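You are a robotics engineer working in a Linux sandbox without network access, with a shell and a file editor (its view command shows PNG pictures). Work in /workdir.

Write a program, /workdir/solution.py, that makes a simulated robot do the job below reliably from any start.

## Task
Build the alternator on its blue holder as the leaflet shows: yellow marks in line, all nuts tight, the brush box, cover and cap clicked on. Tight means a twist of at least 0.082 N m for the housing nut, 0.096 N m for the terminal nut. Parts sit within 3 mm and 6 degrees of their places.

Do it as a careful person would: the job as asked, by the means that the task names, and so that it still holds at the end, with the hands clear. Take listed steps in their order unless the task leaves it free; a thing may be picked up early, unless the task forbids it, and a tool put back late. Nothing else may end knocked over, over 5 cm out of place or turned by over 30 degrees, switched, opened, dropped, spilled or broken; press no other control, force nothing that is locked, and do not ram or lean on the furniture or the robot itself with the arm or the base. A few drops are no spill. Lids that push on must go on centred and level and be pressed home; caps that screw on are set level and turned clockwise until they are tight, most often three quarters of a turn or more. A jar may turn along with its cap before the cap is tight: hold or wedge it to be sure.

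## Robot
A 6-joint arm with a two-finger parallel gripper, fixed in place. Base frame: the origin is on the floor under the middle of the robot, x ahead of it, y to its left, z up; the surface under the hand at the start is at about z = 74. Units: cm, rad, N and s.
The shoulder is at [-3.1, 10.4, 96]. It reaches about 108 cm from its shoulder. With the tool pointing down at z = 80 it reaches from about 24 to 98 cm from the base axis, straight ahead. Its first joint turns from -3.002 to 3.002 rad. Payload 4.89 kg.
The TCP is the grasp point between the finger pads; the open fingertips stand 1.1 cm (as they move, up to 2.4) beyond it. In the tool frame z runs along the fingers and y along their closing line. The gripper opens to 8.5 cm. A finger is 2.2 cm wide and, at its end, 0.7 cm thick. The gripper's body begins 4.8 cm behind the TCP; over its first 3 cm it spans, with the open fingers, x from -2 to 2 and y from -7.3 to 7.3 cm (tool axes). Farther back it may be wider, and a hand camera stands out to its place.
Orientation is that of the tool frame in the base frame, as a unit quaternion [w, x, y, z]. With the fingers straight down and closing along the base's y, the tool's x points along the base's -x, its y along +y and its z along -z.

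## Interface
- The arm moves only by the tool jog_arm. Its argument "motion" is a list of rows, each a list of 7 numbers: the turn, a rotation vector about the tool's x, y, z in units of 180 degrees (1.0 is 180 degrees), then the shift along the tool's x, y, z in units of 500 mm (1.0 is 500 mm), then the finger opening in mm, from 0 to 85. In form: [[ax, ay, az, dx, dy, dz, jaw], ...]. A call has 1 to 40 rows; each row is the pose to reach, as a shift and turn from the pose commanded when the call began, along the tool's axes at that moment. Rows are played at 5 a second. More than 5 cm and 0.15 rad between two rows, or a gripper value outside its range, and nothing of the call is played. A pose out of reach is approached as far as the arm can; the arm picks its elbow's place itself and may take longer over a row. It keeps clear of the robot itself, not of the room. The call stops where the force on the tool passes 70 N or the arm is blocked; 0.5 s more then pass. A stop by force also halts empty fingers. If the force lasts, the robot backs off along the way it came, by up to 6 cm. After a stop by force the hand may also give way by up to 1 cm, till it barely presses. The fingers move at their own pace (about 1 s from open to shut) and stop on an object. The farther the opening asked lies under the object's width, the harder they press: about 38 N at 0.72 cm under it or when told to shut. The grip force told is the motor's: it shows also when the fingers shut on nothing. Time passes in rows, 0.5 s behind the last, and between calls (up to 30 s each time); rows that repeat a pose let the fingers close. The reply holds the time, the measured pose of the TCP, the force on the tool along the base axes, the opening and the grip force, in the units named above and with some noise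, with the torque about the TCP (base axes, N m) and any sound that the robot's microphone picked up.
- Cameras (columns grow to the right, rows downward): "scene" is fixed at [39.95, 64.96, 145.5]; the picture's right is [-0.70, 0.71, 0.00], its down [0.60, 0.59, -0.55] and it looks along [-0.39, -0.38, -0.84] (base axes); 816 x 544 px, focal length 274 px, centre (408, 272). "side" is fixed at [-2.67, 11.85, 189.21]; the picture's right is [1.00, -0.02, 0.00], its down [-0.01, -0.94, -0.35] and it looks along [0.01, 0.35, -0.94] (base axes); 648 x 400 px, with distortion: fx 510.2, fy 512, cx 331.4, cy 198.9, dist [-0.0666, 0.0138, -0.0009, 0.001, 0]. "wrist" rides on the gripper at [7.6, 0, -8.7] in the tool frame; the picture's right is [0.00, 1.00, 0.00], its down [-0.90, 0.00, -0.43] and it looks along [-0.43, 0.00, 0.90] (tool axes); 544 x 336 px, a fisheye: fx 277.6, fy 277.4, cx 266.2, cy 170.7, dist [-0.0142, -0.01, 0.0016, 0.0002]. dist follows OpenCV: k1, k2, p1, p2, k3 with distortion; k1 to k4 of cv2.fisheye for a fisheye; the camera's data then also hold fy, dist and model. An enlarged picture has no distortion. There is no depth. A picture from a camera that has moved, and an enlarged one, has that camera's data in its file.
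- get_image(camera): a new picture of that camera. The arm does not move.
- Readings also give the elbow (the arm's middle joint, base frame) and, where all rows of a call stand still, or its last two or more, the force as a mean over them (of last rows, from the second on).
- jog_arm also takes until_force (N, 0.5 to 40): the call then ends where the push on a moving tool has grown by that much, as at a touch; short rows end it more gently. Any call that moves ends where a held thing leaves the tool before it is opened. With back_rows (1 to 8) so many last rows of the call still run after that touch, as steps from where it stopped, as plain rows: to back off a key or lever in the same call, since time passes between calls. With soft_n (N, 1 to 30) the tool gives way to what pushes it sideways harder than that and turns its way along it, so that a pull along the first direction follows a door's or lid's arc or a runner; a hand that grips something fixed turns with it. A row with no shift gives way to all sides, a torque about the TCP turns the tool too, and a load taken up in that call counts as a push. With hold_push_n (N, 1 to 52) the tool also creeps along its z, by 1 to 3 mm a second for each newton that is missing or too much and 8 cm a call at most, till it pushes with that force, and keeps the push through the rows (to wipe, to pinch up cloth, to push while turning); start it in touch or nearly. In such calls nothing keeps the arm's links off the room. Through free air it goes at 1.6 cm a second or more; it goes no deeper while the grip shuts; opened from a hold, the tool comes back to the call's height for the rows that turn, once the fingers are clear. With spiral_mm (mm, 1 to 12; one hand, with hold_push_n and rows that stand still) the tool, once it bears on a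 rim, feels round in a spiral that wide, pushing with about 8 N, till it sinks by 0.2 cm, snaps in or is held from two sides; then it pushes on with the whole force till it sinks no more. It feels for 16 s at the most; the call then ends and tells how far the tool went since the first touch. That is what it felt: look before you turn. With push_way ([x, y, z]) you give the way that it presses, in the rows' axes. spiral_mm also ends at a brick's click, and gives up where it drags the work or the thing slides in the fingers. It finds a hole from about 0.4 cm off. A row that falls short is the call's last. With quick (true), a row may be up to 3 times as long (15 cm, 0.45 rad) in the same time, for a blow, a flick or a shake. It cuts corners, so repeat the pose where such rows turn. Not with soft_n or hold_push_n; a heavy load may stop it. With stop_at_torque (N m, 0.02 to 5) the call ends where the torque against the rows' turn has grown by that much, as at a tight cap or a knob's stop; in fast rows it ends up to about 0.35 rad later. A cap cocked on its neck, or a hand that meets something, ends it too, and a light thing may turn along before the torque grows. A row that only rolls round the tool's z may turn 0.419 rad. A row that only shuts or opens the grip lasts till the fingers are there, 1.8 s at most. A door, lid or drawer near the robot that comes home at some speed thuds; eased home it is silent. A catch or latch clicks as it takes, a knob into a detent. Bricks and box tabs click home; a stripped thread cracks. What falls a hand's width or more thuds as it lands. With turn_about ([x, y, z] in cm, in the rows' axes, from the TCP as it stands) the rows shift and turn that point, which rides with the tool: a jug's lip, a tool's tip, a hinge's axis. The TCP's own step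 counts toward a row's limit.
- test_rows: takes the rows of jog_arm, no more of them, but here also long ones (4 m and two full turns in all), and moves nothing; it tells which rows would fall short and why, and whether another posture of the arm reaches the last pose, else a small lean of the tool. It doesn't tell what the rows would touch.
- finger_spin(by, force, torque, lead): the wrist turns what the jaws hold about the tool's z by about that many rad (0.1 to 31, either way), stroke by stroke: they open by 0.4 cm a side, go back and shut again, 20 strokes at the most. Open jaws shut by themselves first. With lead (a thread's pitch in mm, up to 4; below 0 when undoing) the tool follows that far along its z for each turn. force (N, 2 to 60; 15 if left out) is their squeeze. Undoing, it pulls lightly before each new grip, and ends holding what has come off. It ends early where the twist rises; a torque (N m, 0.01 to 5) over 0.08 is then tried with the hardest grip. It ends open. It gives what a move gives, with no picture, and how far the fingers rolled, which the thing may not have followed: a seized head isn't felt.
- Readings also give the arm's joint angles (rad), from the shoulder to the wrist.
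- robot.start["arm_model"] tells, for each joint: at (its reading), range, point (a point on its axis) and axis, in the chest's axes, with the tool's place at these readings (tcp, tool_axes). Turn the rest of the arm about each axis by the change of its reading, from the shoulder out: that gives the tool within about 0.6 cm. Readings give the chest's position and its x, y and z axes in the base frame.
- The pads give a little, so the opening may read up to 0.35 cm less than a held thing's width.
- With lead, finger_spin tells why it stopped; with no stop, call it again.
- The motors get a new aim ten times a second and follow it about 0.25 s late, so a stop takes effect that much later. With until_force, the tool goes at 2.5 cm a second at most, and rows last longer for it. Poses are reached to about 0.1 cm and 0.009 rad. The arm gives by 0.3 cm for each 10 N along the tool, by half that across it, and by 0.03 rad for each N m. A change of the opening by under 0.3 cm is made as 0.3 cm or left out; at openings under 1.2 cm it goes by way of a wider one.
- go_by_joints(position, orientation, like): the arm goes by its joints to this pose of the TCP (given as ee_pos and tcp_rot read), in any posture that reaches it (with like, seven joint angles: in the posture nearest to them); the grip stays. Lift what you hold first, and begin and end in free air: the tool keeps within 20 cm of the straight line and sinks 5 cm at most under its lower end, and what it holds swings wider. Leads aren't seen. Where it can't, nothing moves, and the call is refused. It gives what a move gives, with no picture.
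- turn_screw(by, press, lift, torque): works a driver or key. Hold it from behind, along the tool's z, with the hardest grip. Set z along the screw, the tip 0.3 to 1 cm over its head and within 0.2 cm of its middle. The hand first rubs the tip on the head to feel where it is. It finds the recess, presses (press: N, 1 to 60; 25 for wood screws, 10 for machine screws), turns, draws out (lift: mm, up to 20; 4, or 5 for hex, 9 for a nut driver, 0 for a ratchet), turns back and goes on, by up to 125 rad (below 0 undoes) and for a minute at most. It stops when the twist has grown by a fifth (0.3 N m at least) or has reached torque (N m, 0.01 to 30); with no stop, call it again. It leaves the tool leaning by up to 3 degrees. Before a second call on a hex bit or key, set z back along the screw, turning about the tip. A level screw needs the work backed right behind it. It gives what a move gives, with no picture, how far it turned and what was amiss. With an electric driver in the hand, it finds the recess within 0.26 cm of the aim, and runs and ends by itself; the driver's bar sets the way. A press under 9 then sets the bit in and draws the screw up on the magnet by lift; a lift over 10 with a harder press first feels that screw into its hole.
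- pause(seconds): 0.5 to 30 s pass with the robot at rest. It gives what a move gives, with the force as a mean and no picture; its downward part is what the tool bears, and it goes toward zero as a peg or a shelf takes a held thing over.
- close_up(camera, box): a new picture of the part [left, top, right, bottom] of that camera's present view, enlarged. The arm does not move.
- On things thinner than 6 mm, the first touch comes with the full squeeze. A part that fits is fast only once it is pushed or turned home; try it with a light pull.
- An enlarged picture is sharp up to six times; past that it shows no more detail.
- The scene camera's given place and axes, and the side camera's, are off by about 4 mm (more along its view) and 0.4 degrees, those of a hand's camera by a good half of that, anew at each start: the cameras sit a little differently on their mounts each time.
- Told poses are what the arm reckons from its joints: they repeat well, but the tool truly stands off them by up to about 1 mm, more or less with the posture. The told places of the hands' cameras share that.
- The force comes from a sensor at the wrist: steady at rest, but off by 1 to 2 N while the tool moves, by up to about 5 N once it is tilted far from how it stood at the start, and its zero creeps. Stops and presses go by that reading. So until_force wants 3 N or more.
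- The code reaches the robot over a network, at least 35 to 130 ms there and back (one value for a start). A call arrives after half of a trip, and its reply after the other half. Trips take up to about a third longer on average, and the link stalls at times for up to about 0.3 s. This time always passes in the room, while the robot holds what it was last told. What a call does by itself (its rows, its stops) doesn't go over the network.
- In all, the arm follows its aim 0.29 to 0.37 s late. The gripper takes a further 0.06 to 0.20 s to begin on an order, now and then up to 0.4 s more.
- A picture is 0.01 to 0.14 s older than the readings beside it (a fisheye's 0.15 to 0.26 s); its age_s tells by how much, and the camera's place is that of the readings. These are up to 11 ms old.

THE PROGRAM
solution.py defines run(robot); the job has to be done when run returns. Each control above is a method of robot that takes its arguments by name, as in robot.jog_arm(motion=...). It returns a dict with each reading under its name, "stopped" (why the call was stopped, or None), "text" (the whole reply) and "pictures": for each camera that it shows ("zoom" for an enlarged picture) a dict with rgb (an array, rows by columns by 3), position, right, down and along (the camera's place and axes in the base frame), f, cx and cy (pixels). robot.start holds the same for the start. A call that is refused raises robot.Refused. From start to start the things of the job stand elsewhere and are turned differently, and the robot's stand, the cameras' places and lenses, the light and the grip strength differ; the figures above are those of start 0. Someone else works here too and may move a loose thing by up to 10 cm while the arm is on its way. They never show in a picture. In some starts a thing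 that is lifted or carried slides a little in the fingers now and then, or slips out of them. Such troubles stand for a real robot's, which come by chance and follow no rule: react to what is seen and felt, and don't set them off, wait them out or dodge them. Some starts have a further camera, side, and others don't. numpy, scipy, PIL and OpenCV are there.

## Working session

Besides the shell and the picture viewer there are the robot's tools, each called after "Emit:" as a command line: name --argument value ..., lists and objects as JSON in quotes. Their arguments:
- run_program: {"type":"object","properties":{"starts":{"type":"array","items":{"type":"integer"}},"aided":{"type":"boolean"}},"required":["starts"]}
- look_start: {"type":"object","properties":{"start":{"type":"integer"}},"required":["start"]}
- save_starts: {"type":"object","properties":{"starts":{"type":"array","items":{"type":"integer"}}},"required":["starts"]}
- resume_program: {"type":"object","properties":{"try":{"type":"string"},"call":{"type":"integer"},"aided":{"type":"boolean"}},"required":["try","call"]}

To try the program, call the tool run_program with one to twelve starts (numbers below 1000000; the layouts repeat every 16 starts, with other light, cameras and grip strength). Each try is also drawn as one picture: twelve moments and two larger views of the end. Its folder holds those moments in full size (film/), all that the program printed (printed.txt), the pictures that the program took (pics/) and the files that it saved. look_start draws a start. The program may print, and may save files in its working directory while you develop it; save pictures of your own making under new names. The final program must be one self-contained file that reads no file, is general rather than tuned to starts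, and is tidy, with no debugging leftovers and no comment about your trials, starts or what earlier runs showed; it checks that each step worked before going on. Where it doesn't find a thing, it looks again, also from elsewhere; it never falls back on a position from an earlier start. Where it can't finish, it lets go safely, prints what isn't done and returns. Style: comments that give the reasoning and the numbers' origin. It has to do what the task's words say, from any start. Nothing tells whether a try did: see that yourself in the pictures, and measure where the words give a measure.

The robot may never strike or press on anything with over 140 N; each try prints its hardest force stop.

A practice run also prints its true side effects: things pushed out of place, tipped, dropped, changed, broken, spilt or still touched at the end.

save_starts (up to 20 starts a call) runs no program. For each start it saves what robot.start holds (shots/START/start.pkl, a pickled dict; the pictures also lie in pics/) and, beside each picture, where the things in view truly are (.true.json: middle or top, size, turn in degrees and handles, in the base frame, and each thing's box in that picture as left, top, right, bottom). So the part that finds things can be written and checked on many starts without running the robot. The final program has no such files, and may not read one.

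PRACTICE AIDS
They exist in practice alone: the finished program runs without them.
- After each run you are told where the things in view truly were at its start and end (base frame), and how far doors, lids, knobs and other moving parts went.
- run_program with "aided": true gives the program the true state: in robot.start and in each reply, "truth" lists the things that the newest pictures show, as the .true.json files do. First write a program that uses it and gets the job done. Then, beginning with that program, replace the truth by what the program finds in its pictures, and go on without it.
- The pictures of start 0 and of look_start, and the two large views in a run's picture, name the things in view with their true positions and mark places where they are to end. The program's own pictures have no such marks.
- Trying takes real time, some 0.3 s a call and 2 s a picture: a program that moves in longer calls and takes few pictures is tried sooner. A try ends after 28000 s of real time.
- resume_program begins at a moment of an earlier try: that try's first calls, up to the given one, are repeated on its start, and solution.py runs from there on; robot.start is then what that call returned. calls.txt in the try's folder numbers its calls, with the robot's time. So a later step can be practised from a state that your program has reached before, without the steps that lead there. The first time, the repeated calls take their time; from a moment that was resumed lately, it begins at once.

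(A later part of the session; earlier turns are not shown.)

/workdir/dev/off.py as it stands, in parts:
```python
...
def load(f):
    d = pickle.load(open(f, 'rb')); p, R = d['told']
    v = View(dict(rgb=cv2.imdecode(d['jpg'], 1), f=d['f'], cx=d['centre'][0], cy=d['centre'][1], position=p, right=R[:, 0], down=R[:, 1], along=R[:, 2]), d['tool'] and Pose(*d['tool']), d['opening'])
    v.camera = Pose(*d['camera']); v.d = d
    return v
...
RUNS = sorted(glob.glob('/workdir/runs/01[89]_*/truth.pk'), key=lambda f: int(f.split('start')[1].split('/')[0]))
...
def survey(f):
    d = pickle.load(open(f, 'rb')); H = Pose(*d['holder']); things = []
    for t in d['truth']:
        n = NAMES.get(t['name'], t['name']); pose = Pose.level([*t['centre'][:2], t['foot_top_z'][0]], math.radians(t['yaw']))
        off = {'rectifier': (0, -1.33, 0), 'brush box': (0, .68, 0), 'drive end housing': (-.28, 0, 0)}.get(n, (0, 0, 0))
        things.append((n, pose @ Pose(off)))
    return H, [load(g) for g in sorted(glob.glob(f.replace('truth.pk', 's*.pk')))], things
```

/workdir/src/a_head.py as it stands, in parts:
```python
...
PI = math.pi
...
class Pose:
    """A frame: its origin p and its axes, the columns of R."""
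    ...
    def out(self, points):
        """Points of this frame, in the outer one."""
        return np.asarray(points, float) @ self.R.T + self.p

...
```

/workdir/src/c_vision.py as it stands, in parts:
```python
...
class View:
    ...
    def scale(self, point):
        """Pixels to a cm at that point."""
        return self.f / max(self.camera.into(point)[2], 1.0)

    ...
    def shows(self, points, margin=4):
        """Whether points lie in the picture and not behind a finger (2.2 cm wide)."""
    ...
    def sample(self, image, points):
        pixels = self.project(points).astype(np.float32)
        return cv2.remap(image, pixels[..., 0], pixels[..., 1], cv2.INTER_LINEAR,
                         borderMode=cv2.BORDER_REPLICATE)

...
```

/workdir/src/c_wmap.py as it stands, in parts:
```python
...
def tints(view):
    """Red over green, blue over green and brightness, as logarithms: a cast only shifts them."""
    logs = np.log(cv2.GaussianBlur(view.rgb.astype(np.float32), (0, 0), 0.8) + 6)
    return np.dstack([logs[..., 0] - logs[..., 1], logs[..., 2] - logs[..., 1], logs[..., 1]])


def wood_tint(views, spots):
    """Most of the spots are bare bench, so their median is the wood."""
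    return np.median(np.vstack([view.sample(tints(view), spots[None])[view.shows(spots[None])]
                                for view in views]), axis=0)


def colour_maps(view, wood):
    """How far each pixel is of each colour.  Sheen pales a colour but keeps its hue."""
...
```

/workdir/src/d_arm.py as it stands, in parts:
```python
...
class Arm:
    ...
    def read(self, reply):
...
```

```bash
cd /workdir && cat src/c_wmap.py; cat tmp/t3.py
```

```text
# ------------------------------------------------------------------------------------------
# The bench from above: colours tell where to look for each part, and what stands in the way
# ------------------------------------------------------------------------------------------

WOOD, GREY, PALE, DARK, BRASS, COPPER, RED, BLUE = range(8)

# For each part, plainest first: the height of its face, the radius from which on the bench is
# bare, and rings round its axis: (colour, inner radius, outer radius, share of that colour).
LOOKS = {
    "slip ring housing": (3.5, 7.2, [(PALE, 1.2, 5.3, 1.0)]),
    "drive end housing": (2.5, 7.2, [(PALE, 1.0, 5.3, 0.7)]),
    "cover": (3.5, 6.2, [(DARK, 0.0, 5.1, 0.9)]),
    "stator": (4.2, 6.0, [(COPPER, 3.95, 4.6, 0.8)]),
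    "rectifier": (1.0, 5.4, [(GREY, 2.4, 4.6, 0.5), (RED, 2.6, 3.6, 0.1), (WOOD, 0.0, 1.8, 0.8)]),
    "rotor": (8.3, 4.8, [(GREY, 0.0, 3.6, 1.0), (DARK, 2.4, 3.6, 0.25)]),
    "regulator": (1.0, 2.5, [(BLUE, 0.0, 1.7, 0.5)]),
    "bush": (1.8, 1.9, [(RED, 0.0, 0.9, 1.0)]),
    "brush box": (1.8, 3.3, [(COPPER, 0.0, 1.2, 1.0)]),
    "large bearing": (1.0, 2.5, [(GREY, 0.8, 1.7, 1.0), (DARK, 1.1, 1.4, 0.3), (PALE, 0.8, 1.7, 0.15)]),
    "sleeve": (0.8, 2.4, [(GREY, 1.0, 1.6, 0.7)]),
    "small bearing": (0.8, 2.1, [(RED, 0.7, 1.3, 0.7)]),
    "housing nut": (0.8, 1.5, [(BRASS, 0.0, 0.7, 0.55)]),
    "cap": (1.0, 1.6, [(DARK, 0.0, 0.7, 0.8)]),
    "terminal nut": (0.8, 1.6, [(COPPER, 0.0, 0.8, 0.3)]),
}


def ramp(value, zero, one):
    return np.clip((value - zero) / (one - zero), 0, 1)


def tints(view):
    """Red over green, blue over green and brightness, as logarithms: a cast only shifts them."""
    logs = np.log(cv2.GaussianBlur(view.rgb.astype(np.float32), (0, 0), 0.8) + 6)
    return np.dstack([logs[..., 0] - logs[..., 1], logs[..., 2] - logs[..., 1], logs[..., 1]])


def wood_tint(views, spots):
    """Most of the spots are bare bench, so their median is the wood."""
    return np.median(np.vstack([view.sample(tints(view), spots[None])[view.shows(spots[None])]
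                                for view in views]), axis=0)


def colour_maps(view, wood):
    """How far each pixel is of each colour.  Sheen pales a colour but keeps its hue."""
    red, blue, light = (tints(view) - wood).transpose(2, 0, 1)
    bare = np.hypot(red, blue) < 0.06
    light = light - (np.median(light[bare]) if bare.mean() > 0.02 else 0)     # exposure varies
    red, blue = red + 0.165, blue - 0.185                                       # wood against steel
    depth, hue = np.hypot(red, blue), np.degrees(np.arctan2(-blue, red))

    def of_hue(middle, half, least):
        return ramp(np.abs(hue - middle), half + 5, half - 3) * ramp(depth, 0.7 * least, least)

    # Where red is overexposed, copper turns yellow.
    unclipped = ramp(cv2.GaussianBlur(view.rgb[..., 0], (0, 0), 0.8).astype(np.float32), 240, 220)

    grey = ramp(depth, 0.13, 0.08)
    # Wooden blocks are of a deeper colour than the bench, or brighter for their depth.
    bench = of_hue(47, 14, 0.12) * ramp(depth + 0.22 * np.maximum(light, -0.2), 0.41, 0.36)
    return np.dstack([bench, grey, grey * ramp(light, -0.25, 0.1), grey * ramp(light, 0.0, -0.25),
                      of_hue(80, 16, 0.25) * unclipped, of_hue(42, 16, 0.48), of_hue(0, 16, 0.22),
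                      of_hue(-125, 35, 0.25)]).astype(np.float32)


class Chart:
    """Views from several places, laid over one another in the holder's frame."""

    CELL = 0.2

    def __init__(self, views, frame, spots, wood):
        self.views, self.frame = views, frame
        self.colours = [colour_maps(view, wood) for view in views]
        self.bare = [cv2.erode(cv2.medianBlur(np.ascontiguousarray(colours[..., WOOD]), 5), np.ones((7, 7)))
                     for colours in self.colours]
        spots = frame.into(spots)
        self.low, self.high = np.round(spots.min(0)) - 12, np.round(spots.max(0)) + 12
        self.planes = {}
        self.tops = self.carve()
        # The leaflet, with its pictures of parts, and the wall are all that is both tall and wide.
        _, labels, stats, _ = cv2.connectedComponentsWithStats((self.tops > 25).astype(np.uint8))
        wide = (self.tops > 25) & (stats[labels, cv2.CC_STAT_AREA] > 150)
        self.from_walls = cv2.resize(cv2.distanceTransform((~wide).astype(np.uint8), cv2.DIST_L2, 5),
                                     self.grid(0.0, self.CELL).shape[1::-1])

    def grid(self, z, cell):
        x, y = np.meshgrid(*(np.arange(a + cell / 2, b, cell) for a, b in zip(self.low[:2], self.high[:2])))
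        return self.frame.out(np.dstack([x, y, np.full(x.shape, z)]))

    def plane(self, z):
        """The mean colours at a height, and where any of the views shows bare bench through it."""
        if z not in self.planes:
            points = self.grid(z, self.CELL)
            total, weights, empty = 0, 0.01, 0
            for view, colours, bare in zip(self.views, self.colours, self.bare):
                way = view.camera.p - points
                weight = view.shows(points) * way[..., 2] ** 2 / (way ** 2).sum(2)
                total += weight[..., None] * np.dstack([view.sample(colours[..., k:k + 4], points) for k in (0, 4)])
                weights += weight
                empty = np.maximum(empty, (weight > 0) * view.sample(bare, points))
            self.planes[z] = total / weights[..., None], empty
        return self.planes[z]

    def ring_mean(self, image, inner, outer):
        steps = np.arange(-round(outer / self.CELL), round(outer / self.CELL) + 1) * self.CELL
        r = np.hypot(*np.meshgrid(steps, steps))
        ring = ((r >= inner) & (r <= outer)).astype(np.float32)
        return cv2.filter2D(image.astype(np.float32), -1, ring / ring.sum())

    def likely_places(self, name, taken):
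        """The places whose colours suit the part best, outside the taken circles (x, y, radius)."""
        z, clear, rings = LOOKS[name]
        colours, empty = self.plane(z)
        points = self.grid(0.0, self.CELL)
        known = np.zeros(empty.shape, np.uint8)
        for x, y, radius in taken:
            cell = (self.frame.into([x, y, 0]) - self.low)[:2] / self.CELL
            cv2.circle(known, tuple(map(int, cell)), round(radius / self.CELL), 1, -1)
        # A part stands by itself, and no view sees the bench through its face.
        around = self.ring_mean(np.maximum(empty, known), clear, clear + 0.8)
        score = (self.from_walls > 0.6 * clear) * (1 - known) * ramp(around, *((0.2, 0.5) if clear > 4 else (0.6, 0.9)))
        score *= ramp(self.ring_mean(1 - empty, *rings[0][1:3]), 0.2, 0.7 * rings[0][3] + 0.2)
        for colour, inner, outer, share in rings:
            mean = self.ring_mean(colours[..., colour] * (1 - known * (z < 5)), inner, outer)
            score *= ramp(mean, 0, share) * (0.95 + 0.05 * mean)
        while score.max() > 0.1:
            best = np.unravel_index(score.argmax(), score.shape)
            yield float(score[best]), points[best]
            score[np.linalg.norm(points - points[best], axis=2) < max(2.0, rings[0][2])] = 0

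    def pick(self, name, taken):
        """The best pose for the part by colours and outline together, or None."""
        best, choice = 0.15, None
        for _, (colours, place) in zip(range(8), self.likely_places(name, taken)):
            if colours > best:
                outline, pose = self.check(name, place)
                LOG.append((name, colours, outline, place))
                if outline > 0.45 and colours * outline > best:
                    best, choice = colours * outline, pose
        return choice

    def check(self, name, place):
        """Fits the part's outline near a place, in the best views of it."""
        shape = SHAPES[name]
        points = place + shape.points
        views = [view for view in self.views if view.shows(points).mean() > 0.85]
        views = sorted(views, key=lambda view: norm((view.camera.p - place)[:2]))[:3]
        if not views:
            return 0.0, None
        reach = 0.6 + 0.2 * np.abs(shape.points[:, :2]).max()
        poses = [fit(shape, pose, views[:1], ON_BENCH) for pose in search(shape, views[0], place, reach, 2)]
        # The views disagree by a few mm until the camera is calibrated, so each fits on its own.
        scores = [np.mean([support(shape, fit(shape, pose, [view], ON_BENCH, (0.3, 0.15, 0.08)), view)
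                           for view in views]) for pose in poses]
        return max(scores), poses[int(np.argmax(scores))]

    def carve(self):
        """How high things stand on each square cm: all room is free through which bare wood shows."""
        layers = [self.grid(z, 1.0) for z in np.arange(0.5, 28.0)]
        free, shown = np.zeros(np.shape(layers)[:3], bool), False
        for view, bare in zip(self.views, self.bare):
            for k, layer in enumerate(layers):
                free[k] |= view.shows(layer) & (view.sample(bare, layer) > 0.8)
            shown |= view.shows(layers[0], 12)
        shown = cv2.erode(shown.astype(np.uint8), np.ones((5, 5)))
        tops = (np.cumprod(~free, axis=0).sum(0) * shown).astype(np.uint8)
        # Brown pictures on the leaflet pass for wood and cut slits into it; those are filled.
        return np.where(tops > 0, cv2.morphologyEx(tops, cv2.MORPH_CLOSE, np.ones((5, 5))), 0)
LOG = []
exec(open('/workdir/dev/off.py').read())
crops=[];maps=[]
for f in RUNS:
    H,vs,things=survey(f); t0=time.time(); tag=f.split("start")[1].split("/")[0]
    spots=H.out([(x,y,0) for x in np.arange(-45,46,3) for y in np.arange(-28,31,3)])
    c=Chart(vs,H,spots,wood_tint(vs,spots)); taken=[(*H.out([x,0,0])[:2],5.4) for x in (-4,0,4)]+list(SHAPES['holder'].columns(H)[:,:3]+[0,0,.3]); found=[]
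    for n in LOOKS:
        for k in range(4 if n=='housing nut' else 1):
            LOG.clear(); pose=c.pick(n,taken)
            l=sorted(LOG,key=lambda o:-o[1]*o[2]); im=np.zeros((100,100,3),np.uint8)
            if pose:
                found.append((n,pose)); part=Part(n,pose)
                taken+= [(*pose.p[:2],1.5)] if n=='rotor' else [(x,y,r+.4+.15*min(t-74,5)) for x,y,r,t in part.shape.columns(pose)]
                v=min([v for v in vs if v.shows(pose.p+part.shape.points).mean()>.85] or vs,key=lambda v:norm((v.camera.p-pose.p)[:2]))
                g=np.linspace(-1,1,100)*(part.size+.7); im=v.sample(v.rgb,pose.out(np.dstack([*np.meshgrid(g,-g),np.full((100,100),LOOKS[n][0])])))
            cv2.putText(im,(' %.2f %.2f'%l[0][1:3] if l else ''),(0,10),0,.4,(255,255,255)); 
            if len(l)>1 and not (n=='housing nut' and k<3): cv2.putText(im,' %.2f %.2f'%l[1][1:3],(0,96),0,.4,(0,255,0))
            crops.append(im)
            if n=='terminal nut' or k==3:
                who=lambda p:next((a[:6] for a,b in things if norm((b.p-p)[:2])<1.3),H.into(p)[:2].round())
                print(tag,n[:4],[(round(o[1],2),round(float(o[2]),2),who(o[3])) for o in l[:3]])
    pickle.dump((H.p,H.R,[(n,p.p,p.R) for n,p in found],c.grid(0,1.),c.tops),open(f'tmp/lay{tag}.pk','wb')); pass
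    maps.append(cv2.resize(cv2.applyColorMap((np.sqrt(c.tops/28)*255).astype(np.uint8),cv2.COLORMAP_JET)[::-1,:,::-1],None,fx=3,fy=3,interpolation=0))
sheet(crops,18); sheet(maps,5,'/workdir/tmp/m.png')
```

```bash
cd /workdir && cat src/d_arm.py
```

```text
# ------------------------------------------------------------------------------------------
# The arm: paths, guarded moves and the fingers
# ------------------------------------------------------------------------------------------

WIDE_OPEN = 8.5
ROW_SHIFT, ROW_TURN = 4.5, 0.14     # a little under the 5 cm and 0.15 rad that a row may take
ROLL_LIMIT = 2.85                   # the last joint ends at 3.05 rad
HARD_GRIP = 0.8                     # this far under a thing's width the fingers press with all of 38 N
# The joints move in steps, so the readings scatter this much round the commanded pose.
SCATTER = np.diag([0.035, 0.035, 0.035, 0.0025, 0.0025, 0.004]) ** 2


def hand_pose(p, yaw):
    """Fingers straight down.  The camera looks along heading(yaw); they close across it."""
    return Pose(p, turn(yaw * UP) @ np.diag([-1.0, 1.0, -1.0]))


def hand_points(opening):
    """The corners of fingers, knuckles, palm, camera and wrist, in the tool frame."""
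    tip, half = tip_reach(opening), opening / 2
    edges = [(1.1, half, tip), (1.1, half + 0.8, tip), (1.1, half + 1.0, tip - 2.2),
             (1.4, half + 2.0, tip - 3.4), (1.4, half + 3.1, tip - 4.6), (2.0, half + 1.2, tip - 4.0),
             (2.0, half, tip - 4.0), (2.0, 6.3 + half / 4, -6.2), (3.7, 2.0, -6.5), (3.7, 0.0, -6.5),
             (4.5, 4.5, -12.0), (6.0, 0.0, -16.0)]
    points = [(x * i, y * j, z) for x, y, z in edges for i in (-1, -0.5, 0, 0.5, 1) for j in (-1, 1)]
    points += [(x, y, z) for x, z in ((5.5, -8.5), (7.6, -7.7), (10.0, -7.2), (11.0, -10.0))
               for y in (-2.6, 0, 2.6)]
    return np.array(points)


def gap(points, columns):
    """How near the points come to any of the upright columns (x, y, radius, top)."""
    aside = np.linalg.norm(points[:, None, :2] - columns[:, :2], axis=2) - columns[:, 2]
    return float(np.maximum(aside, points[:, 2:] - columns[:, 3]).min(initial=9.0))


def lift_needed(points, columns, margin):
    """How far the points must rise to pass the columns by that margin."""
    near = np.linalg.norm(points[:, None, :2] - columns[:, :2], axis=2) < columns[:, 2] + margin
    return float((columns[:, 3] + margin - points[:, 2:])[near].max(initial=0.0))


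class Arm:
    def __init__(self, robot):
        self.robot = robot
        self.read(robot.start)
        self.aim, self.doubt = self.tool, SCATTER       # the commanded pose, and its covariance
        self.jaw = WIDE_OPEN                            # the opening asked for
        self.shoulder = np.array(robot.start["chest position"]) + robot.start["arm_model"]["point"][0]

    def read(self, reply):
        w, x, y, z = reply["tcp_rot"]
        self.tool = Pose(reply["ee_pos"], Rotation.from_quat([x, y, z, w]).as_matrix())
        self.opening = reply["grip_width"]
        self.force = np.array(reply.get("mean force", reply["ft_force"]), float)
        self.torque = np.array(reply["wrist_torque"], float)
        self.stopped, self.text = reply["stopped"], reply["text"]
        self.short = any(key.startswith("out of reach") for key in reply)

    # From the arm model: the wrist's centre lies 24.2 cm behind the TCP, 13.33 cm beside the
    # arm's plane and 9.97 cm from the forearm's end; the two long links make 81.7 cm.

    def _wrist(self, p, way):
        """For fingers at p that point along `way`: the tool's x at no roll, and the arm's stretch."""
        wrist = p - 24.2 * way - self.shoulder
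        first = math.atan2(wrist[1], wrist[0]) - math.asin(min(1.0, 13.33 / norm(wrist[:2])))
        across = heading(first + PI / 2)
        link = np.cross(across, way)
        link /= norm(link)
        return link, norm(wrist + 9.97 * link - 13.33 * across)

    def roll(self, pose):
        """The last joint's angle at that pose."""
        link, _ = self._wrist(pose.p, pose.R[:, 2])
        return math.atan2(np.cross(link, pose.R[:, 0]) @ pose.R[:, 2], link @ pose.R[:, 0])

    def rolled(self, p, roll, way=-UP):
        x = turn(roll * way) @ self._wrist(np.asarray(p, float), way)[0]
        return Pose(p, np.array([x, np.cross(way, x), way]).T)

    def spare_reach(self, pose):
        return 80.5 - self._wrist(pose.p, pose.R[:, 2])[1]

    def reaches(self, pose):
        return self.spare_reach(pose) > 0 and abs(self.roll(pose)) < ROLL_LIMIT

    def polar(self, p):
        x, y, _ = p - self.shoulder
        return math.hypot(x, y), math.atan2(y, x)

    def _rows(self, poses, jaws):
        back = self.aim.inverse()
        steps = [back @ pose for pose in poses]
        return [[*map(float, rotvec(step.R) / PI), *map(float, step.p / 50), 10.0 * float(jaw)]
                for step, jaw in zip(steps, jaws)]

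    def _track(self, aim):
        """Rows count from the commanded pose, which is not told: a Kalman filter follows it."""
        swing = np.eye(6)
        swing[:3, 3:] = np.cross(np.eye(3), aim.p - self.aim.p).T
        self.aim, self.doubt = aim, swing @ self.doubt @ swing.T + 0.03 * SCATTER
        if norm(self.force[:2]) < 2.5 and self.force[2] < 3.0:      # nothing bends the arm
            gain = self.doubt @ np.linalg.inv(self.doubt + SCATTER)
            step = gain @ np.r_[self.tool.p - aim.p, rotvec(self.tool.R @ aim.R.T)]
            self.aim = Pose(aim.p + step[:3], turn(step[3:]) @ aim.R)
            self.doubt = self.doubt - gain @ self.doubt

    def _lose_track(self):
        """After the robot has steered by itself.  It gives by 0.03 cm for each newton."""
        self.aim, self.doubt = self.tool.shifted(-0.03 * max(self.force[2], 0) * UP), 25 * SCATTER

    def play(self, poses, jaws=None, **how):
        """Plays poses as rows.  Tells whether all were played."""
        todo = list(zip(poses, jaws or [self.jaw] * len(poses)))
        while todo:
            todo[:0] = [(pose, todo[0][1]) for pose in self.line(self.aim, todo[0][0], 4.95, 0.149)[:-1]]
            (poses, jaws), todo = zip(*todo[:40]), todo[40:]
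            self.read(self.robot.jog_arm(motion=self._rows(poses, jaws), **how))
            way = poses[-1].p - self.aim.p
            if "on the row's line" in (self.stopped or "") and norm(way) > 0.01:
                self._track(Pose(self.aim.p + way * ((self.tool.p - self.aim.p) @ way) / (way @ way), poses[-1].R))
            elif self.stopped or self.short or "hold_push_n" in how:
                self._lose_track()
            else:
                self._track(poses[-1])
            if self.stopped or self.short:
                return False
        return True

    @staticmethod
    def line(start, goal, shift=ROW_SHIFT, angle=ROW_TURN):
        way, spin = goal.p - start.p, rotvec(goal.R @ start.R.T)
        n = max(1, math.ceil(norm(way) / shift), math.ceil(norm(spin) / angle))
        return [Pose(start.p + way * k / n, turn(spin * k / n) @ start.R) for k in range(1, n + 1)]

    def move(self, goal, shift=ROW_SHIFT):
        """Straight through free air."""
        if not self.play(self.line(self.aim, goal, shift)):
            raise Trouble(f"the arm did not get through: {self.stopped or 'out of reach'}")

    def feel(self, goal, force=5.0, shift=0.25):
        """Straight to the goal or to a touch.  Tells whether it got there."""
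        return self.play(self.line(self.aim, goal, shift, 0.05), until_force=force)

    def press(self, force, rows=6, **how):
        self.play([self.aim] * rows, hold_push_n=force, **how)

    def rest(self, seconds=0.5):
        self.read(self.robot.pause(seconds=seconds))

    def fingers(self, opening):
        self.jaw = min(WIDE_OPEN, max(0.0, opening))
        self.play([self.aim] * 2)

    def route(self, goal, columns, load, keep_out):
        """A path round the base that rises just as far as hand and load need to clear the columns."""
        points = np.vstack([hand_points(self.jaw), hand_points(self.opening), load])
        ends = []
        for pose in (self.aim, goal):
            r, bearing = self.polar(pose.p)
            ends.append(np.r_[r, bearing, self.roll(pose), turn(-bearing * UP) @ pose.R[:, 2]])
        out = [np.r_[max(end[0], keep_out), end[1:]] for end in ends]
        track = [ends[0]]
        for a, b in zip([ends[0]] + out, out + [ends[1]]):
            change = np.abs(b - a)
            n = math.ceil(max(math.hypot(change[0], change[1] * max(a[0], b[0])) / 3.2,
                              (abs(b[1] - a[1] - b[2] + a[2]) + norm(change[3:])) / 0.125) - 1e-6)
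            track += [a + (b - a) * k / n for k in range(1, n + 1)]
        poses = []
        for r, bearing, roll, *way in track:
            p = (self.shoulder + r * heading(bearing)) * [1, 1, 0] + min(self.aim.p[2], goal.p[2]) * UP
            pose = self.rolled(p, roll, turn(bearing * UP) @ way / norm(way))
            poses.append(pose.raised(lift_needed(pose.out(points), columns, 2.0)))
        need = np.array([self.aim.p[2]] + [pose.p[2] for pose in poses] + [goal.p[2]])
        # One hump; each height is taken a step early and left a step late, as the arm cuts corners.
        need = np.maximum(np.maximum(need[:-2], need[2:]), need[1:-1])
        heights = np.minimum(np.maximum.accumulate(need), np.maximum.accumulate(need[::-1])[::-1])
        path, last = [], self.aim
        for pose, z in zip(poses, heights):
            pose = pose.raised(z - pose.p[2])
            path += self.line(last, pose, 4.8, 0.145)
            last = pose
        return path + self.line(last, goal, 3.0)

    def travel(self, goal, columns, load=np.zeros((0, 3))):
        """To the goal, over what stands in the way; wider round the base if the robot is in the way."""
        for keep_out in (0.0, 45.0, 55.0):
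            path = self.route(goal, columns, load, keep_out)
            sample = path[::-math.ceil(len(path) / 40)][::-1]
            doubtful = any(self.polar(pose.p)[0] < 52 or self.spare_reach(pose) < 0 for pose in sample)
            if not doubtful or "would fall short" not in self.robot.test_rows(
                    motion=self._rows(sample, [self.jaw] * 40))["text"]:
                if self.play(path + [goal]):
                    return
                raise Trouble(f"the arm did not get through: {self.stopped or 'out of reach'}")
        raise Trouble("no way for the arm")


class Eye:
    """The wrist camera."""

    def __init__(self, robot, arm):
        self.robot, self.arm = robot, arm
        picture = robot.start["pictures"]["wrist"]
        self.lens = {key: picture[key] for key in ("f", "fy", "cx", "cy", "dist")}
        self.size = np.array(picture["rgb"].shape[1::-1])
        self.mount = arm.tool.inverse() @ camera_pose(picture)
        self.fix = Pose()

    def look(self, point, radius):
        """An enlarged picture of all that lies within `radius` of a point."""
        q = (self.arm.tool @ self.mount).into(point)
        off = math.atan2(norm(q[:2]), q[2])
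        bent = off * (1 + sum(k * off ** (2 * n + 2) for n, k in enumerate(self.lens["dist"])))
        middle = bent * q[:2] / max(norm(q[:2]), 1e-9) * [self.lens["f"], self.lens["fy"]]
        middle = np.clip(middle + [self.lens["cx"], self.lens["cy"]], 10, self.size - 10)
        # Past six times, an enlargement shows nothing more.
        half = max(self.lens["f"] * math.atan(radius / norm(q)), self.size[0] / 12)
        half = np.minimum(half, np.minimum(middle, self.size - middle))
        return self.enlarge([*(middle - half), *(middle + half)])

    def enlarge(self, box):
        picture = self.robot.close_up(camera="wrist", box=[int(round(v)) for v in box])["pictures"]["zoom"]
        return View(picture, self.arm.tool, self.arm.opening, self.fix)

    def look_around(self):
        """Two overlapping pictures of the upper two thirds of the view, which the fingers leave free."""
        width, height = self.size
        return [self.enlarge([width * left, 0, width * (left + 0.48), height * 0.68]) for left in (0.08, 0.43)]

    def takes_in(self, hand, points):
        """Which points `look_around` would show well from that pose of the hand."""
        x, y, z = (hand @ self.mount).into(points).T
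        return (np.abs(x) < 0.72 * z) & (y > -0.58 * z) & (y < 0.08 * z)
```

```bash
cd /workdir && cat src/e_hand.py; cat dev/dbg.py dev/x1.py dev/r1.py dev/off.py dev/b.sh
```

```text
# ------------------------------------------------------------------------------------------
# Handling: taking a part, carrying it and bringing it to its seat
# ------------------------------------------------------------------------------------------

class Grip:
    """Where the fingers take a part: its width there, their tips' height, and the hand's yaws."""

    def __init__(self, width, tips, yaws=None, at=(0, 0), spare=1.2):
        self.width, self.tips, self.yaws, self.at, self.spare = width, tips, yaws, at, spare

    def hands(self, shape):
        """The hand's possible poses in the part's frame."""
        z = self.tips + tip_reach(self.width)
        if not shape.period:
            return [Pose.level((0, 0, 0), a) @ hand_pose((*self.at, z), 0) for a in np.arange(24) * PI / 12]
        return [hand_pose((*self.at, z), a) for a in self.yaws]


def every(step, first=0.0):
    return first + np.arange(round(2 * PI / step)) * step


TERMINAL_WAY = math.atan2(TERMINAL[1], TERMINAL[0])

GRIPS = {
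    "drive end housing": Grip(4.5, 0.65, every(PI / 2), spare=1.0),     # the seat, between the studs
    "large bearing": Grip(3.5, 0.45),
    "stator": Grip(1.25, 1.9, at=(0, 4.36), spare=1.4),                 # too wide to span: its wall
    "rotor": Grip(1.2, 9.9, spare=2.0),
    "small bearing": Grip(2.8, 0.2),
    "sleeve": Grip(3.3, 0.2),
    "slip ring housing": Grip(2.9, 3.7, every(PI, TERMINAL_WAY)),       # the boss, clear of the stud
    "housing nut": Grip(1.19, 0.25, every(PI / 3, PI / 2), spare=1.0),
    "regulator": Grip(1.39, 0.25, every(PI)),
    "rectifier": Grip(1.68, 1.2, every(PI / 6), at=TERMINAL),
    "brush box": Grip(3.7, 0.6, every(PI), at=(0, -0.71)),
    "cover": Grip(3.37, 3.55, every(PI, TERMINAL_WAY)),
    "bush": Grip(2.08, 1.65),
    "terminal nut": Grip(1.41, 0.2, every(PI / 3, PI / 2), spare=1.0),
    "cap": Grip(1.49, 0.4),
}


class Part:
    def __init__(self, name, pose):
        self.name, self.pose = name, pose
        self.shape, self.grip = SHAPES[name], GRIPS.get(name)
        self.built = False

    @property
    def middle(self):
        """The middle of its outline, in its own frame."""
        return (self.shape.points.min(0) + self.shape.points.max(0)) / 2

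    @property
    def size(self):
        return float(np.linalg.norm(self.shape.points - self.middle, axis=1).max())

    @property
    def height(self):
        return max(top for *_, top in self.shape.bulk)


class Worker:
    """Arm and eye, with what they know of the bench."""

    def __init__(self, robot):
        self.robot = robot
        self.arm = Arm(robot)
        self.eye = Eye(robot, self.arm)
        self.bench = 74.0
        self.holder = None
        self.parts = []
        self.others = np.zeros((0, 4))      # columns for all that is no part of this job
        self.held = self.in_hand = None     # the part in the fingers, and its pose in the tool frame

    def columns(self, but=None):
        return np.vstack([self.others] + [part.shape.columns(part.pose) for part in self.parts
                                          if part is not but and part is not self.held])

    def go(self, goal):
        load = self.in_hand.out(self.held.shape.underside()) if self.held else np.zeros((0, 3))
        self.arm.travel(goal, self.columns(), load)

    def look_at(self, part, pose=None, margin=0.6):
        pose = pose or part.pose
        return self.eye.look(pose.out(part.middle), part.size + margin)

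    def calibrate(self):
        """Finds the holder's exact pose, and how the camera really sits on the hand."""
        arm, holder = self.arm, self.holder
        views = []
        # Opposite rolls tell the camera's offset, two heights its aim, two distances its roll.
        for roll, height, back in ((2.35, 12, 0), (0.8, 24, -4), (-0.8, 12, 4), (-2.35, 24, 2)):
            hand = arm.rolled(holder.pose.p + height * UP, roll)
            self.go(hand.shifted(hand.R[:, 0] * (back - 4)))
            arm.rest()
            views.append(self.eye.look(holder.pose.p + 3 * UP, 9.0))
            if len(views) == 1:
                _, holder.pose = find(holder.shape, views[0], holder.pose.p, 1.5)
        # Pictures do not tell the camera's height over the fingertips; a touch on the ring does.
        arm.jaw = 0.0
        yaw = holder.pose.yaw + PI / 2 * round(wrap(Pose(R=arm.tool.R * [-1, 1, -1]).yaw - holder.pose.yaw) / (PI / 2))
        spot = hand_pose(holder.pose.out([0, -3.48, 3.52 + tip_reach(0)]), yaw)
        self.go(spot.raised(1.5))
        if arm.feel(spot.raised(-1.0), 4.0, 0.15):
            raise Trouble("the holder's ring was not felt")
        holder.pose.p[2] += arm.tool.p[2] - spot.p[2]
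        self.bench = holder.pose.p[2]
        arm.move(spot.raised(4.0))
        for windows in ((0.5, 0.3, 0.2, 0.12), (0.1, 0.07, 0.05, 0.04)):
            holder.pose, self.eye.fix = fit(holder.shape, holder.pose, views, (1, 1, 0.01, 0.003, 0.003, 0.1),
                                            windows, fix=self.eye.fix)
        return views

    def room(self, part, hand):
        """How far the open hand stays from everything else."""
        grip = part.grip
        points = np.vstack([hand_points(grip.width + grip.spare), hand_points(grip.width)])
        return gap(hand.out(points), self.columns(but=part))

    def choose_hand(self, part, fits=lambda in_part: True):
        """Of the grips with room enough, the one nearest to the hand's present roll."""
        options = []
        for in_part in filter(fits, part.grip.hands(part.shape)):
            hand = part.pose @ in_part
            if self.arm.reaches(hand):
                cost = abs(self.arm.roll(hand) - self.arm.roll(self.arm.tool))
                options.append((min(self.room(part, hand), 1.5) - 0.1 * cost, hand))
        if not options:
            raise Trouble(f"the {part.name} is out of reach")
        return max(options, key=lambda option: option[0])[1]

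    def take(self, part, fits=lambda in_part: True):
        arm, grip = self.arm, part.grip
        arm.jaw = WIDE_OPEN
        for _ in range(3):
            hand = self.choose_hand(part, fits)
            # Seen from nearly straight above, an error in height does not shift the part.
            middle = part.pose.out(part.middle)
            over = Pose(middle * [1, 1, 0] + (self.bench + part.height + 3.5 + 1.2 * part.size) * UP, hand.R)
            self.go(over.shifted(-hand.R[:, 0] * (6.5 - 0.5 * part.size)))
            arm.rest()
            view = self.look_at(part, margin=1.5)
            was = part.pose
            score, part.pose = find(part.shape, view, was.p * [1, 1, 0] + self.bench * UP, 1.5)
            note("look", part, part.pose, view, score)
            if score < 0.5:
                raise Trouble(f"the {part.name} is not there")
            if not part.shape.period:
                part.pose = Pose(part.pose.p, was.R)
            hand = self.choose_hand(part, fits)
            if abs(arm.roll(hand) - arm.roll(arm.tool)) < 0.6:
                break
        arm.jaw = grip.width + grip.spare
        clear = part.height - grip.tips + 1.0 if part.name in ("rotor", "drive end housing", "stator") else 2.2
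        self.go(hand.raised(clear))
        if not arm.feel(hand, 6.0, 0.4):
            raise Trouble(f"the fingers touched something at the {part.name}")
        arm.fingers(grip.width - HARD_GRIP)
        say("gripped", part.name, arm.opening, arm.force, arm.tool.p - hand.p)
        if abs(arm.opening + 0.1 - grip.width) > 0.35:
            raise Trouble(f"the fingers did not get the {part.name}")
        view = self.look_at(part)
        pose = fit(part.shape, part.pose, [view], (0.04, 0.2, 0.04, 0.005, 0.005, 0.05), axes=arm.tool.R)
        note("grip", part, pose, view, support(part.shape, pose, view), arm.tool.inverse() @ part.pose, arm.tool.inverse() @ pose)
        self.held = part
        self.note_hold(pose, view)
        arm.move(arm.aim.raised(2.0), 0.7)

    def note_hold(self, pose, view):
        self.in_hand, self.in_camera = self.arm.tool.inverse() @ pose, view.camera.inverse() @ pose
        self.held_support = support(self.held.shape, pose, view)

    def check_hand(self):
        """Looks whether the held part has slid, and measures it anew if so."""
        shape, tool = self.held.shape, self.arm.tool
        view = self.look_at(self.held, tool @ self.in_hand, margin=1.0)
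        pose = old = view.camera @ self.in_camera
        score = support(shape, pose, view)
        if score < 0.85 * self.held_support:
            # Between the pads it can only sink, shift along them and swing; a round grip may also turn.
            for sunk in np.arange(0.0, 1.3, 0.2):
                slid = fit(shape, old.raised(-sunk), [view], (0.08, 0.02, 0.2, 0.005, 0.04, 0.04), axes=tool.R)
                if support(shape, slid, view) > score + 0.03:
                    pose, score = slid, support(shape, slid, view)
        note("hand", self.held, pose, view, score, tool.inverse() @ old, tool.inverse() @ pose)
        if score < 0.6 * self.held_support:
            raise Trouble(f"the {self.held.name} no longer sits in the fingers")
        self.note_hold(pose, view)
        return norm(pose.p - old.p)

    def hand_for(self, seat):
        return seat @ self.in_hand.inverse()

    def bring(self, seats, above):
        """Carries the held part to the handiest of the like seats, and stops `above` it."""
        arm = self.arm
        seats = [seat for seat in seats if arm.reaches(self.hand_for(seat))]
        seat = min(seats, key=lambda seat: abs(arm.roll(self.hand_for(seat)) - arm.roll(arm.tool)))
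        self.go(self.hand_for(seat).raised(above + 1.0))
        arm.rest()
        self.check_hand()
        arm.move(self.hand_for(seat).raised(above), 0.5)
        return seat

    def depth(self, seat):
        """How far the held part still stands over its seat."""
        return (self.arm.tool @ self.in_hand).p[2] - seat.p[2]

    def let_go(self, spare=None):
        part = self.held
        part.pose = self.arm.tool @ self.in_hand
        self.held = None
        self.arm.fingers(part.grip.width + (spare or part.grip.spare))


import pickle, base64, zlib, time
np.set_printoptions(suppress=True, precision=3, linewidth=160)
CALLS = [0]
T = [0.0]
def say(*a):
    print(f"[{CALLS[0]} {T[0]:.0f}s]", *[round(x, 3) if isinstance(x, float) else x for x in a])
def note(tag, part, pose, view, score, a=None, b=None):
    extra = ""
    if a is not None:
        extra = f"d={b.p - a.p} r={rotvec(b.R @ a.R.T)}"
    say(tag, part.name, pose.p, round(pose.yaw, 3), f"tilt {pose.tilt:.3f} sup {score:.2f}", extra)
    im = view.rgb.copy()
    pts, _, _ = visible_edges(part.shape, pose, view)
    for u in view.project(pts):
        cv2.circle(im, (int(round(u[0] * 8)), int(round(u[1] * 8))), 8, (0, 255, 0), -1, cv2.LINE_AA, 3)
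    name = f"v{CALLS[0]:04d}_{tag}_{part.name.replace(' ', '')}"
    cv2.imwrite(name + ".jpg", im[::-1, ::-1, ::-1])
    dump(name, view, pose=(pose.p, pose.R), part=part.name)
def dump(name, view, **kw):
    pickle.dump(dict(jpg=cv2.imencode(".png", view.rgb)[1], f=view.f, centre=view.centre, told=(view.told.p, view.told.R), camera=(view.camera.p, view.camera.R),
                     tool=view.tool and (view.tool.p, view.tool.R), opening=view.opening, **kw), open(name + ".pk", "wb"))
def snap(w, tag, point, radius):
    v = w.eye.look(point, radius); cv2.imwrite(f"v{CALLS[0]:04d}_{tag}.jpg", v.rgb[::-1, ::-1, ::-1]); dump(f"v{CALLS[0]:04d}_{tag}", v); return v
class Spy:
    def __init__(self, robot):
        self._r, self.start, self.Refused = robot, robot.start, robot.Refused
    def __getattr__(self, name):
        f = getattr(self._r, name)
        def call(**kw):
            r = f(**kw); CALLS[0] += 1; T[0] = r.get("time", T[0]); self.last = r
            with open("trace.pk", "ab") as h: pickle.dump((CALLS[0], name, kw, {k: v for k, v in r.items() if k not in ("pictures", "truth")}), h)
            for line in r["text"].split("\n"):
                if "sound" in line.lower() or "hear" in line.lower(): say("SOUND", line)
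            return r
        return call
def flat(o):
    if isinstance(o, Pose): return ("Pose", o.p.tolist(), o.R.tolist())
    if isinstance(o, np.ndarray): return ("arr", o.tolist(), o.shape)
    if isinstance(o, dict): return {k: flat(v) for k, v in o.items()}
    if isinstance(o, list): return [flat(v) for v in o]
    if isinstance(o, np.floating): return float(o)
    return o
def unflat(o):
    if isinstance(o, tuple) and o and o[0] == "Pose": return Pose(o[1], o[2])
    if isinstance(o, tuple) and o and o[0] == "arr": return np.array(o[1]).reshape(o[2])
    if isinstance(o, dict): return {k: unflat(v) for k, v in o.items()}
    if isinstance(o, list): return [unflat(v) for v in o]
    return o
def checkpoint(w, tag):
    w.arm.rest()
    skip = ("robot", "arm", "eye", "parts", "holder", "held", "shape", "grip")
    own = lambda o: flat({k: v for k, v in vars(o).items() if k not in skip})
    state = dict(w=own(w), arm=own(w.arm), eye=own(w.eye), parts=[own(p) for p in w.parts], calls=CALLS[0],
                 holder=w.parts.index(w.holder), held=w.parts.index(w.held) if w.held else None)
    open(f"state_{tag}.txt", "w").write(repr(state)); say("CHECKPOINT", tag)
def restore(cls, robot, state):
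    state = unflat(state)
    w = cls.__new__(cls); w.__dict__.update(state["w"]); w.robot = robot
    w.arm = Arm.__new__(Arm); w.arm.__dict__.update(state["arm"]); w.arm.robot = robot
    w.eye = Eye.__new__(Eye); w.eye.__dict__.update(state["eye"]); w.eye.robot = robot; w.eye.arm = w.arm
    w.parts = []
    for d in state["parts"]:
        p = Part(d["name"], d["pose"]); p.__dict__.update(d); w.parts.append(p)
    w.holder = w.parts[state["holder"]]; w.held = None if state["held"] is None else w.parts[state["held"]]
    CALLS[0] = state["calls"]; w.arm.read(robot.start)
    return w
def true_of(robot, name):
    t = robot.get_image(camera="wrist").get("truth")
    t = t["things"] if isinstance(t, dict) else t
    return [(x["centre"], x.get("turn")) for x in t or [] if name in x["name"]]


START0 = {"holder": [(2.4, 56.9, 0.02)], "drive end housing": [(1.5, 38.3, 1.17)], "large bearing": [(8.3, 68.2, 0)], "stator": [(-17.7, 52.5, 0)], "rotor": [(-31, 52.9, 0)],
 "small bearing": [(33.75, 35.95, 0)], "sleeve": [(-11.9, 36.3, 0)], "slip ring housing": [(-37.2, 73.3, -2.395)], "rectifier": [(27.4, 56, -2.59)], "regulator": [(15.6, 44.2, .845)],
 "brush box": [(38.35, 61, -2.5)], "cover": [(32.4, 83.1, 2.98)], "bush": [(12.7, 58.7, 0)], "terminal nut": [(19.75, 53.94, .41)], "cap": [(28, 40.6, 0)],
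 "housing nut": [(17, 33.1, 0), (15.8, 50.9, 0), (35.4, 74.1, 0), (25.9, 47.25, 0)]}
def setup0(robot):
    w = Worker(robot)
    w.parts = [Part(n, Pose.level((x, y, 74), a)) for n, l in START0.items() for x, y, a in l]
    w.holder = w.parts[0]
    cols = [(2.5 + x, 56.75 + 17 + 1.5 + k * 2, 1.5, 74 + (k * 2 + 3) * 1.73) for x in np.arange(-21, 22, 2) for k in range(7)]
    cols += [(-14.5, 65.7, 5.7, 79.2)]
    w.others = np.array(cols)
    return w
def P(w, name): return next(p for p in w.parts if p.name == name and not p.built)
def seat_at(w, z, at=(0, 0)): return w.holder.pose @ Pose((at[0], at[1], z))
def rounds(seat, n=24): return [seat @ Pose.level((0, 0, 0), k * 2 * PI / n) for k in range(n)]
def st(w, tag, seat=None):
    a = w.arm
    say(tag, "depth %.3f" % w.depth(seat) if seat and w.held else "", "tips %.3f" % (a.tool.p[2] - tip_reach(a.opening) - w.bench), "F", a.force, "T", a.torque, "w", a.opening, (a.stopped or "")[:60])
def verify(w, part, seat, slack=(0.1, 0.1, 0.3, 0.02, 0.02, 0.03)):
    a = w.arm; a.jaw = WIDE_OPEN; views = []
    hand = hand_pose(seat.p + (part.height + 5 + 1.2 * part.size) * UP, Pose(R=a.tool.R * [-1, 1, -1]).yaw)
    for back in (-5, 3):
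        w.go(hand.shifted(hand.R[:, 0] * back)); a.rest(); views.append(w.look_at(part, seat, 1.0))
    pose = fit(part.shape, seat, views, slack, (0.4, 0.2, 0.12, 0.07, 0.05, 0.04))
    for v in views: CALLS[0] += 0; note("ver%d" % views.index(v), part, pose, v, support(part.shape, pose, v))
    say("  in holder frame", w.holder.pose.into(pose.p))
    part.pose, part.built = pose, True
def take(w, p, **kw):
    for _ in range(3):
        try: return w.take(p, **kw)
        except Trouble as e:
            say("TROUBLE", e); w.held = None; w.arm.fingers(w.arm.opening + 1.8); w.arm.move(w.arm.aim.raised(2))
    raise Trouble("gave up")
def B(w, name): return next(p for p in w.parts if p.name == name and p.built)
def tell(a): print("   TEXT", [l for l in a.text.split("\n") if not l.startswith(("time", "ee_pos", "tcp_rot", "ft_force", "mean force", "wrist_torque", "grip_width", "joint", "elbow", "chest"))])
def spot_holder(picture, shoulder):
    view = View(picture)
    grid = np.arange(-110.0, 110.0)
    points = np.dstack([*np.meshgrid(grid, grid), np.full((220, 220), 75.5)])
    red, green, blue = np.log(view.sample(view.rgb, points).astype(np.float32) + 8).transpose(2, 0, 1)
    away = np.linalg.norm((points - shoulder)[..., :2], axis=2)
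    mask = (blue - red > 0.4) & (blue - green > 0.1) & (blue < 5.37) & view.shows(points) & (away > 30) & (away < 95)
    disc = cv2.getStructuringElement(cv2.MORPH_ELLIPSE, (11, 11)).astype(np.float32)
    share = cv2.GaussianBlur(cv2.filter2D(mask.astype(np.float32), -1, disc / disc.sum()), (0, 0), 3)
    return points[np.unravel_index(share.argmax(), share.shape)] * [1, 1, 0] + 74 * UP

def viewpoints(w, spots, roll):
    arm = w.arm
    middle = arm.polar(spots.mean(0))[1]
    hands = [arm.rolled((arm.shoulder + r * heading(middle + a)) * [1, 1, 0] + (w.bench + 34) * UP, roll)
             for r in (49, 58, 67, 76) for a in np.arange(-1.0, 1.01, 0.1)]
    sees = np.array([w.eye.takes_in(hand, spots) for hand in hands])
    chosen, todo = [], sees.any(0)
    while todo.sum() > 0.015 * len(spots):
        # Spots that few viewpoints show come first, or they would each need one of their own.
        best = np.argmax((sees[:, todo] / sees[:, todo].sum(0)).sum(1))
        chosen.append(hands[best]); todo &= ~sees[best]
    chosen.sort(key=lambda hand: arm.polar(hand.p)[1])
    return chosen if norm(chosen[0].p - arm.tool.p) < norm(chosen[-1].p - arm.tool.p) else chosen[::-1]

def run(robot):
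    t0 = time.time()
    robot = Spy(robot); w = Worker(robot); a = w.arm
    p = spot_holder(robot.start["pictures"]["scene"], a.shoulder)
    hand = a.rolled(p + 34 * UP, 1.3); w.go(hand.shifted(hand.R[:, 0] * 4)); 
    v = w.eye.look(p, 17)
    s, pose = find(SHAPES["holder"], v, p, 5.0)
    w.holder = Part("holder", pose); note("holder", w.holder, pose, v, s)
    spots = pose.out([(x, y, 0) for x in np.arange(-45, 46, 3) for y in np.arange(-28, 31, 3)])
    spots = spots[[24 < a.polar(q)[0] < 104 for q in spots]]
    truth = {}
    for k, hand in enumerate(viewpoints(w, spots, 1.3)):
        try: w.go(hand)
        except Trouble as e: say("TROUBLE", e); continue
        for j, v in enumerate(w.eye.look_around()):
            dump(f"s{k}{j}", v)
            t = robot.last.get("truth") or []
            for x in (t["things"] if isinstance(t, dict) else t): truth[(x["name"], tuple(x["centre"]))] = x
        say("pose", k, a.polar(a.tool.p))
    pickle.dump(dict(truth=list(truth.values()), holder=(pose.p, pose.R)), open("truth.pk", "wb"))
    print("real", time.time() - t0, t0)
import pickle, glob, sys, time
for f in sorted(glob.glob('/workdir/src/[a-y]_*.py')): exec(open(f).read())
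np.set_printoptions(suppress=True, precision=2, linewidth=170)
def load(f):
    d = pickle.load(open(f, 'rb')); p, R = d['told']
    v = View(dict(rgb=cv2.imdecode(d['jpg'], 1), f=d['f'], cx=d['centre'][0], cy=d['centre'][1], position=p, right=R[:, 0], down=R[:, 1], along=R[:, 2]), d['tool'] and Pose(*d['tool']), d['opening'])
    v.camera = Pose(*d['camera']); v.d = d
    return v
def sheet(ims, cols, name='/workdir/tmp/s.png', scale=1):
    h, w = max(i.shape[0] for i in ims), max(i.shape[1] for i in ims)
    out = np.zeros((h * -(-len(ims) // cols), w * cols, 3), np.uint8)
    for k, i in enumerate(ims): out[k // cols * h:k // cols * h + i.shape[0], k % cols * w:k % cols * w + i.shape[1]] = i
    cv2.imwrite(name, cv2.resize(out[..., ::-1], None, fx=scale, fy=scale, interpolation=cv2.INTER_AREA))
RUNS = sorted(glob.glob('/workdir/runs/01[89]_*/truth.pk'), key=lambda f: int(f.split('start')[1].split('/')[0]))
NAMES = {'wound stator': 'stator', 'small rotor': 'rotor', 'bearing sleeve': 'sleeve', 'small rectifier': 'rectifier', 'blue regulator': 'regulator', 'terminal bush': 'bush', 'end cover': 'cover', 'terminal cap': 'cap'}
def survey(f):
    d = pickle.load(open(f, 'rb')); H = Pose(*d['holder']); things = []
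    for t in d['truth']:
        n = NAMES.get(t['name'], t['name']); pose = Pose.level([*t['centre'][:2], t['foot_top_z'][0]], math.radians(t['yaw']))
        off = {'rectifier': (0, -1.33, 0), 'brush box': (0, .68, 0), 'drive end housing': (-.28, 0, 0)}.get(n, (0, 0, 0))
        things.append((n, pose @ Pose(off)))
    return H, [load(g) for g in sorted(glob.glob(f.replace('truth.pk', 's*.pk')))], things
#!/bin/bash
# dev/b.sh tail.py [state file]
cd /workdir; S=tmp/state.py; if [ -n "$2" ]; then (echo -n "STATE = "; cat $2; echo) > $S; else echo "STATE = None" > $S; fi
dev/mk.sh src/[a-y]_*.py dev/dbg.py dev/x1.py $S $1
```

```bash
cd /workdir && cat tmp/t5.py; cat > tmp/t6.py <<'EOF'
exec(open('/workdir/dev/off.py').read())
# statistics of the terminal nut and of bare wood in local contrast
for tag in (0,1,2,3,20,25):
    f=[r for r in RUNS if f'start{tag}/' in r][0]
    H,vs,things=survey(f)
    spots=H.out([(x,y,0) for x in np.arange(-45,46,3) for y in np.arange(-28,31,3)])
    wood=wood_tint(vs,spots)
    tn=[p for n,p in things if n=='terminal nut']
    if not tn: 
        tn=[Pose(p,R) for n,p,R in pickle.load(open(f'tmp/lay{tag}.pk','rb'))[2] if n=='terminal nut']
    if not tn: print(tag,'none'); continue
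    ring=tn[0].out([(.52*math.cos(a),.52*math.sin(a),.9) for a in np.arange(12)*PI/6])
    for v in vs:
        if v.shows(ring).all():
            t=tints(v)-wood
            l=t[...,2]; small=cv2.resize(l,None,fx=.25,fy=.25,interpolation=cv2.INTER_AREA)
            loc=cv2.resize(cv2.medianBlur(np.clip(small*80+128,0,255).astype(np.uint8),15).astype(np.float32),l.shape[::-1])/80-1.6
            c=colour_maps(v,wood); b=c[...,WOOD]>.8
            print(tag,round(v.scale(ring[0]),1),np.median(v.sample(t,ring[None])[0],0),'contrast',np.sort(v.sample((l-loc).astype(np.float32),ring[None])[0])[[2,6,9]],'wood',np.percentile((l-loc)[b],[1,5,95,99]))
EOF
python3 tmp/t6.py
```

```text
import pickle,glob,numpy as np
np.set_printoptions(precision=1,suppress=True)
for f in sorted(glob.glob('/workdir/tmp/det*.pk')):
    L=pickle.load(open(f,'rb'))
    for n in ('rotor','small bearing','sleeve'):
        l=[o for o in L if o[0]==n]
        if not any(o[4]==n for o in l): print(f[16:-3],n,[(o[4][:6],round(o[2],2),round(float(o[3]),2),round(o[5],1),o[7]) for o in l])
    for n in ('cap','terminal nut'):
        l=[o for o in L if o[0]==n]
        print('    ',f[16:-3],n,[(o[4][:6],round(o[2],2),round(float(o[3]),2),o[7]) for o in l if o[2]>.4])
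0 7.5 [ 0.3  -0.27 -0.34] contrast [-0.12 -0.08 -0.05] wood [-0.59 -0.15  0.05  0.11]
0 9.4 [-0.12  0.14  0.54] contrast [0.37 0.39 0.4 ] wood [-0.51 -0.14  0.05  0.09]
0 11.4 [-0.07  0.04  0.46] contrast [0.29 0.43 0.48] wood [-0.34 -0.06  0.04  0.07]
1 6.6 [ 0.17 -0.16 -0.12] contrast [-0.4  -0.05 -0.04] wood [-0.59 -0.17  0.05  0.1 ]
1 6.4 [ 0.2  -0.17 -0.58] contrast [-0.35 -0.08 -0.05] wood [-0.63 -0.25  0.05  0.09]
1 6.7 [ 0.2  -0.17 -0.37] contrast [-0.17 -0.01  0.05] wood [-0.66 -0.28  0.06  0.09]
1 8.4 [ 0.23 -0.24 -0.14] contrast [-0.13 -0.04  0.04] wood [-0.5  -0.14  0.05  0.08]
1 8.1 [ 0.26 -0.24 -0.41] contrast [-0.12 -0.04  0.02] wood [-0.57 -0.25  0.06  0.1 ]
1 10.8 [-0.12  0.12  0.48] contrast [0.35 0.37 0.37] wood [-0.43 -0.08  0.05  0.07]
1 10.4 [-0.06 -0.06  0.4 ] contrast [0.48 0.55 0.57] wood [-0.59 -0.22  0.05  0.08]
2 9.5 [ 0.28 -0.25 -0.07] contrast [0.05 0.07 0.09] wood [-0.48 -0.13  0.05  0.07]
2 7.9 [ 0.28 -0.24 -0.2 ] contrast [-0.1  -0.08 -0.06] wood [-0.55 -0.17  0.05  0.07]
2 7.2 [ 0.27 -0.22 -0.32] contrast [-0.09 -0.03 -0.01] wood [-0.47 -0.18  0.05  0.07]
2 6.7 [ 0.29 -0.25 -0.56] contrast [-0.13 -0.07 -0.04] wood [-0.49 -0.22  0.05  0.08]
3 10.0 [ 0.    0.04 -0.64] contrast [-1.03 -0.61  0.06] wood [-0.48 -0.09  0.05  0.1 ]
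3 9.7 [-0.01  0.05 -1.05] contrast [-0.97 -0.65  0.05] wood [-0.47 -0.21  0.05  0.11]
3 8.3 [ 0.06 -0.11 -0.01] contrast [0.25 0.26 0.34] wood [-0.5  -0.18  0.05  0.09]
3 7.7 [ 0.15 -0.27 -0.45] contrast [-0.16 -0.07 -0.06] wood [-0.57 -0.13  0.05  0.1 ]
3 7.4 [ 0.16 -0.27 -0.5 ] contrast [-0.14 -0.08 -0.05] wood [-0.42 -0.16  0.04  0.07]
20 6.7 [ 0.3  -0.27 -0.25] contrast [-0.2  -0.05  0.03] wood [-0.38 -0.07  0.06  0.13]
20 7.7 [ 0.25 -0.27 -0.08] contrast [-0.22 -0.04  0.03] wood [-0.57 -0.14  0.05  0.1 ]
20 8.4 [-0.02 -0.09  0.32] contrast [0.15 0.24 0.27] wood [-0.42 -0.11  0.05  0.09]
20 9.3 [-0.14  0.12  0.48] contrast [0.32 0.37 0.38] wood [-0.51 -0.13  0.05  0.09]
20 9.8 [-0.15  0.17  0.53] contrast [0.37 0.38 0.39] wood [-0.43 -0.08  0.05  0.09]
25 7.1 [ 0.26 -0.23 -0.32] contrast [-0.29 -0.15 -0.08] wood [-0.52 -0.12  0.06  0.09]
25 7.4 [ 0.26 -0.21 -0.2 ] contrast [-0.12 -0.06 -0.03] wood [-0.45 -0.11  0.05  0.08]
25 8.5 [ 0.14 -0.18  0.22] contrast [0.16 0.18 0.19] wood [-0.3  -0.05  0.04  0.06]
25 8.2 [ 0.18 -0.18  0.16] contrast [0.16 0.2  0.23] wood [-0.55 -0.17  0.05  0.07]
```

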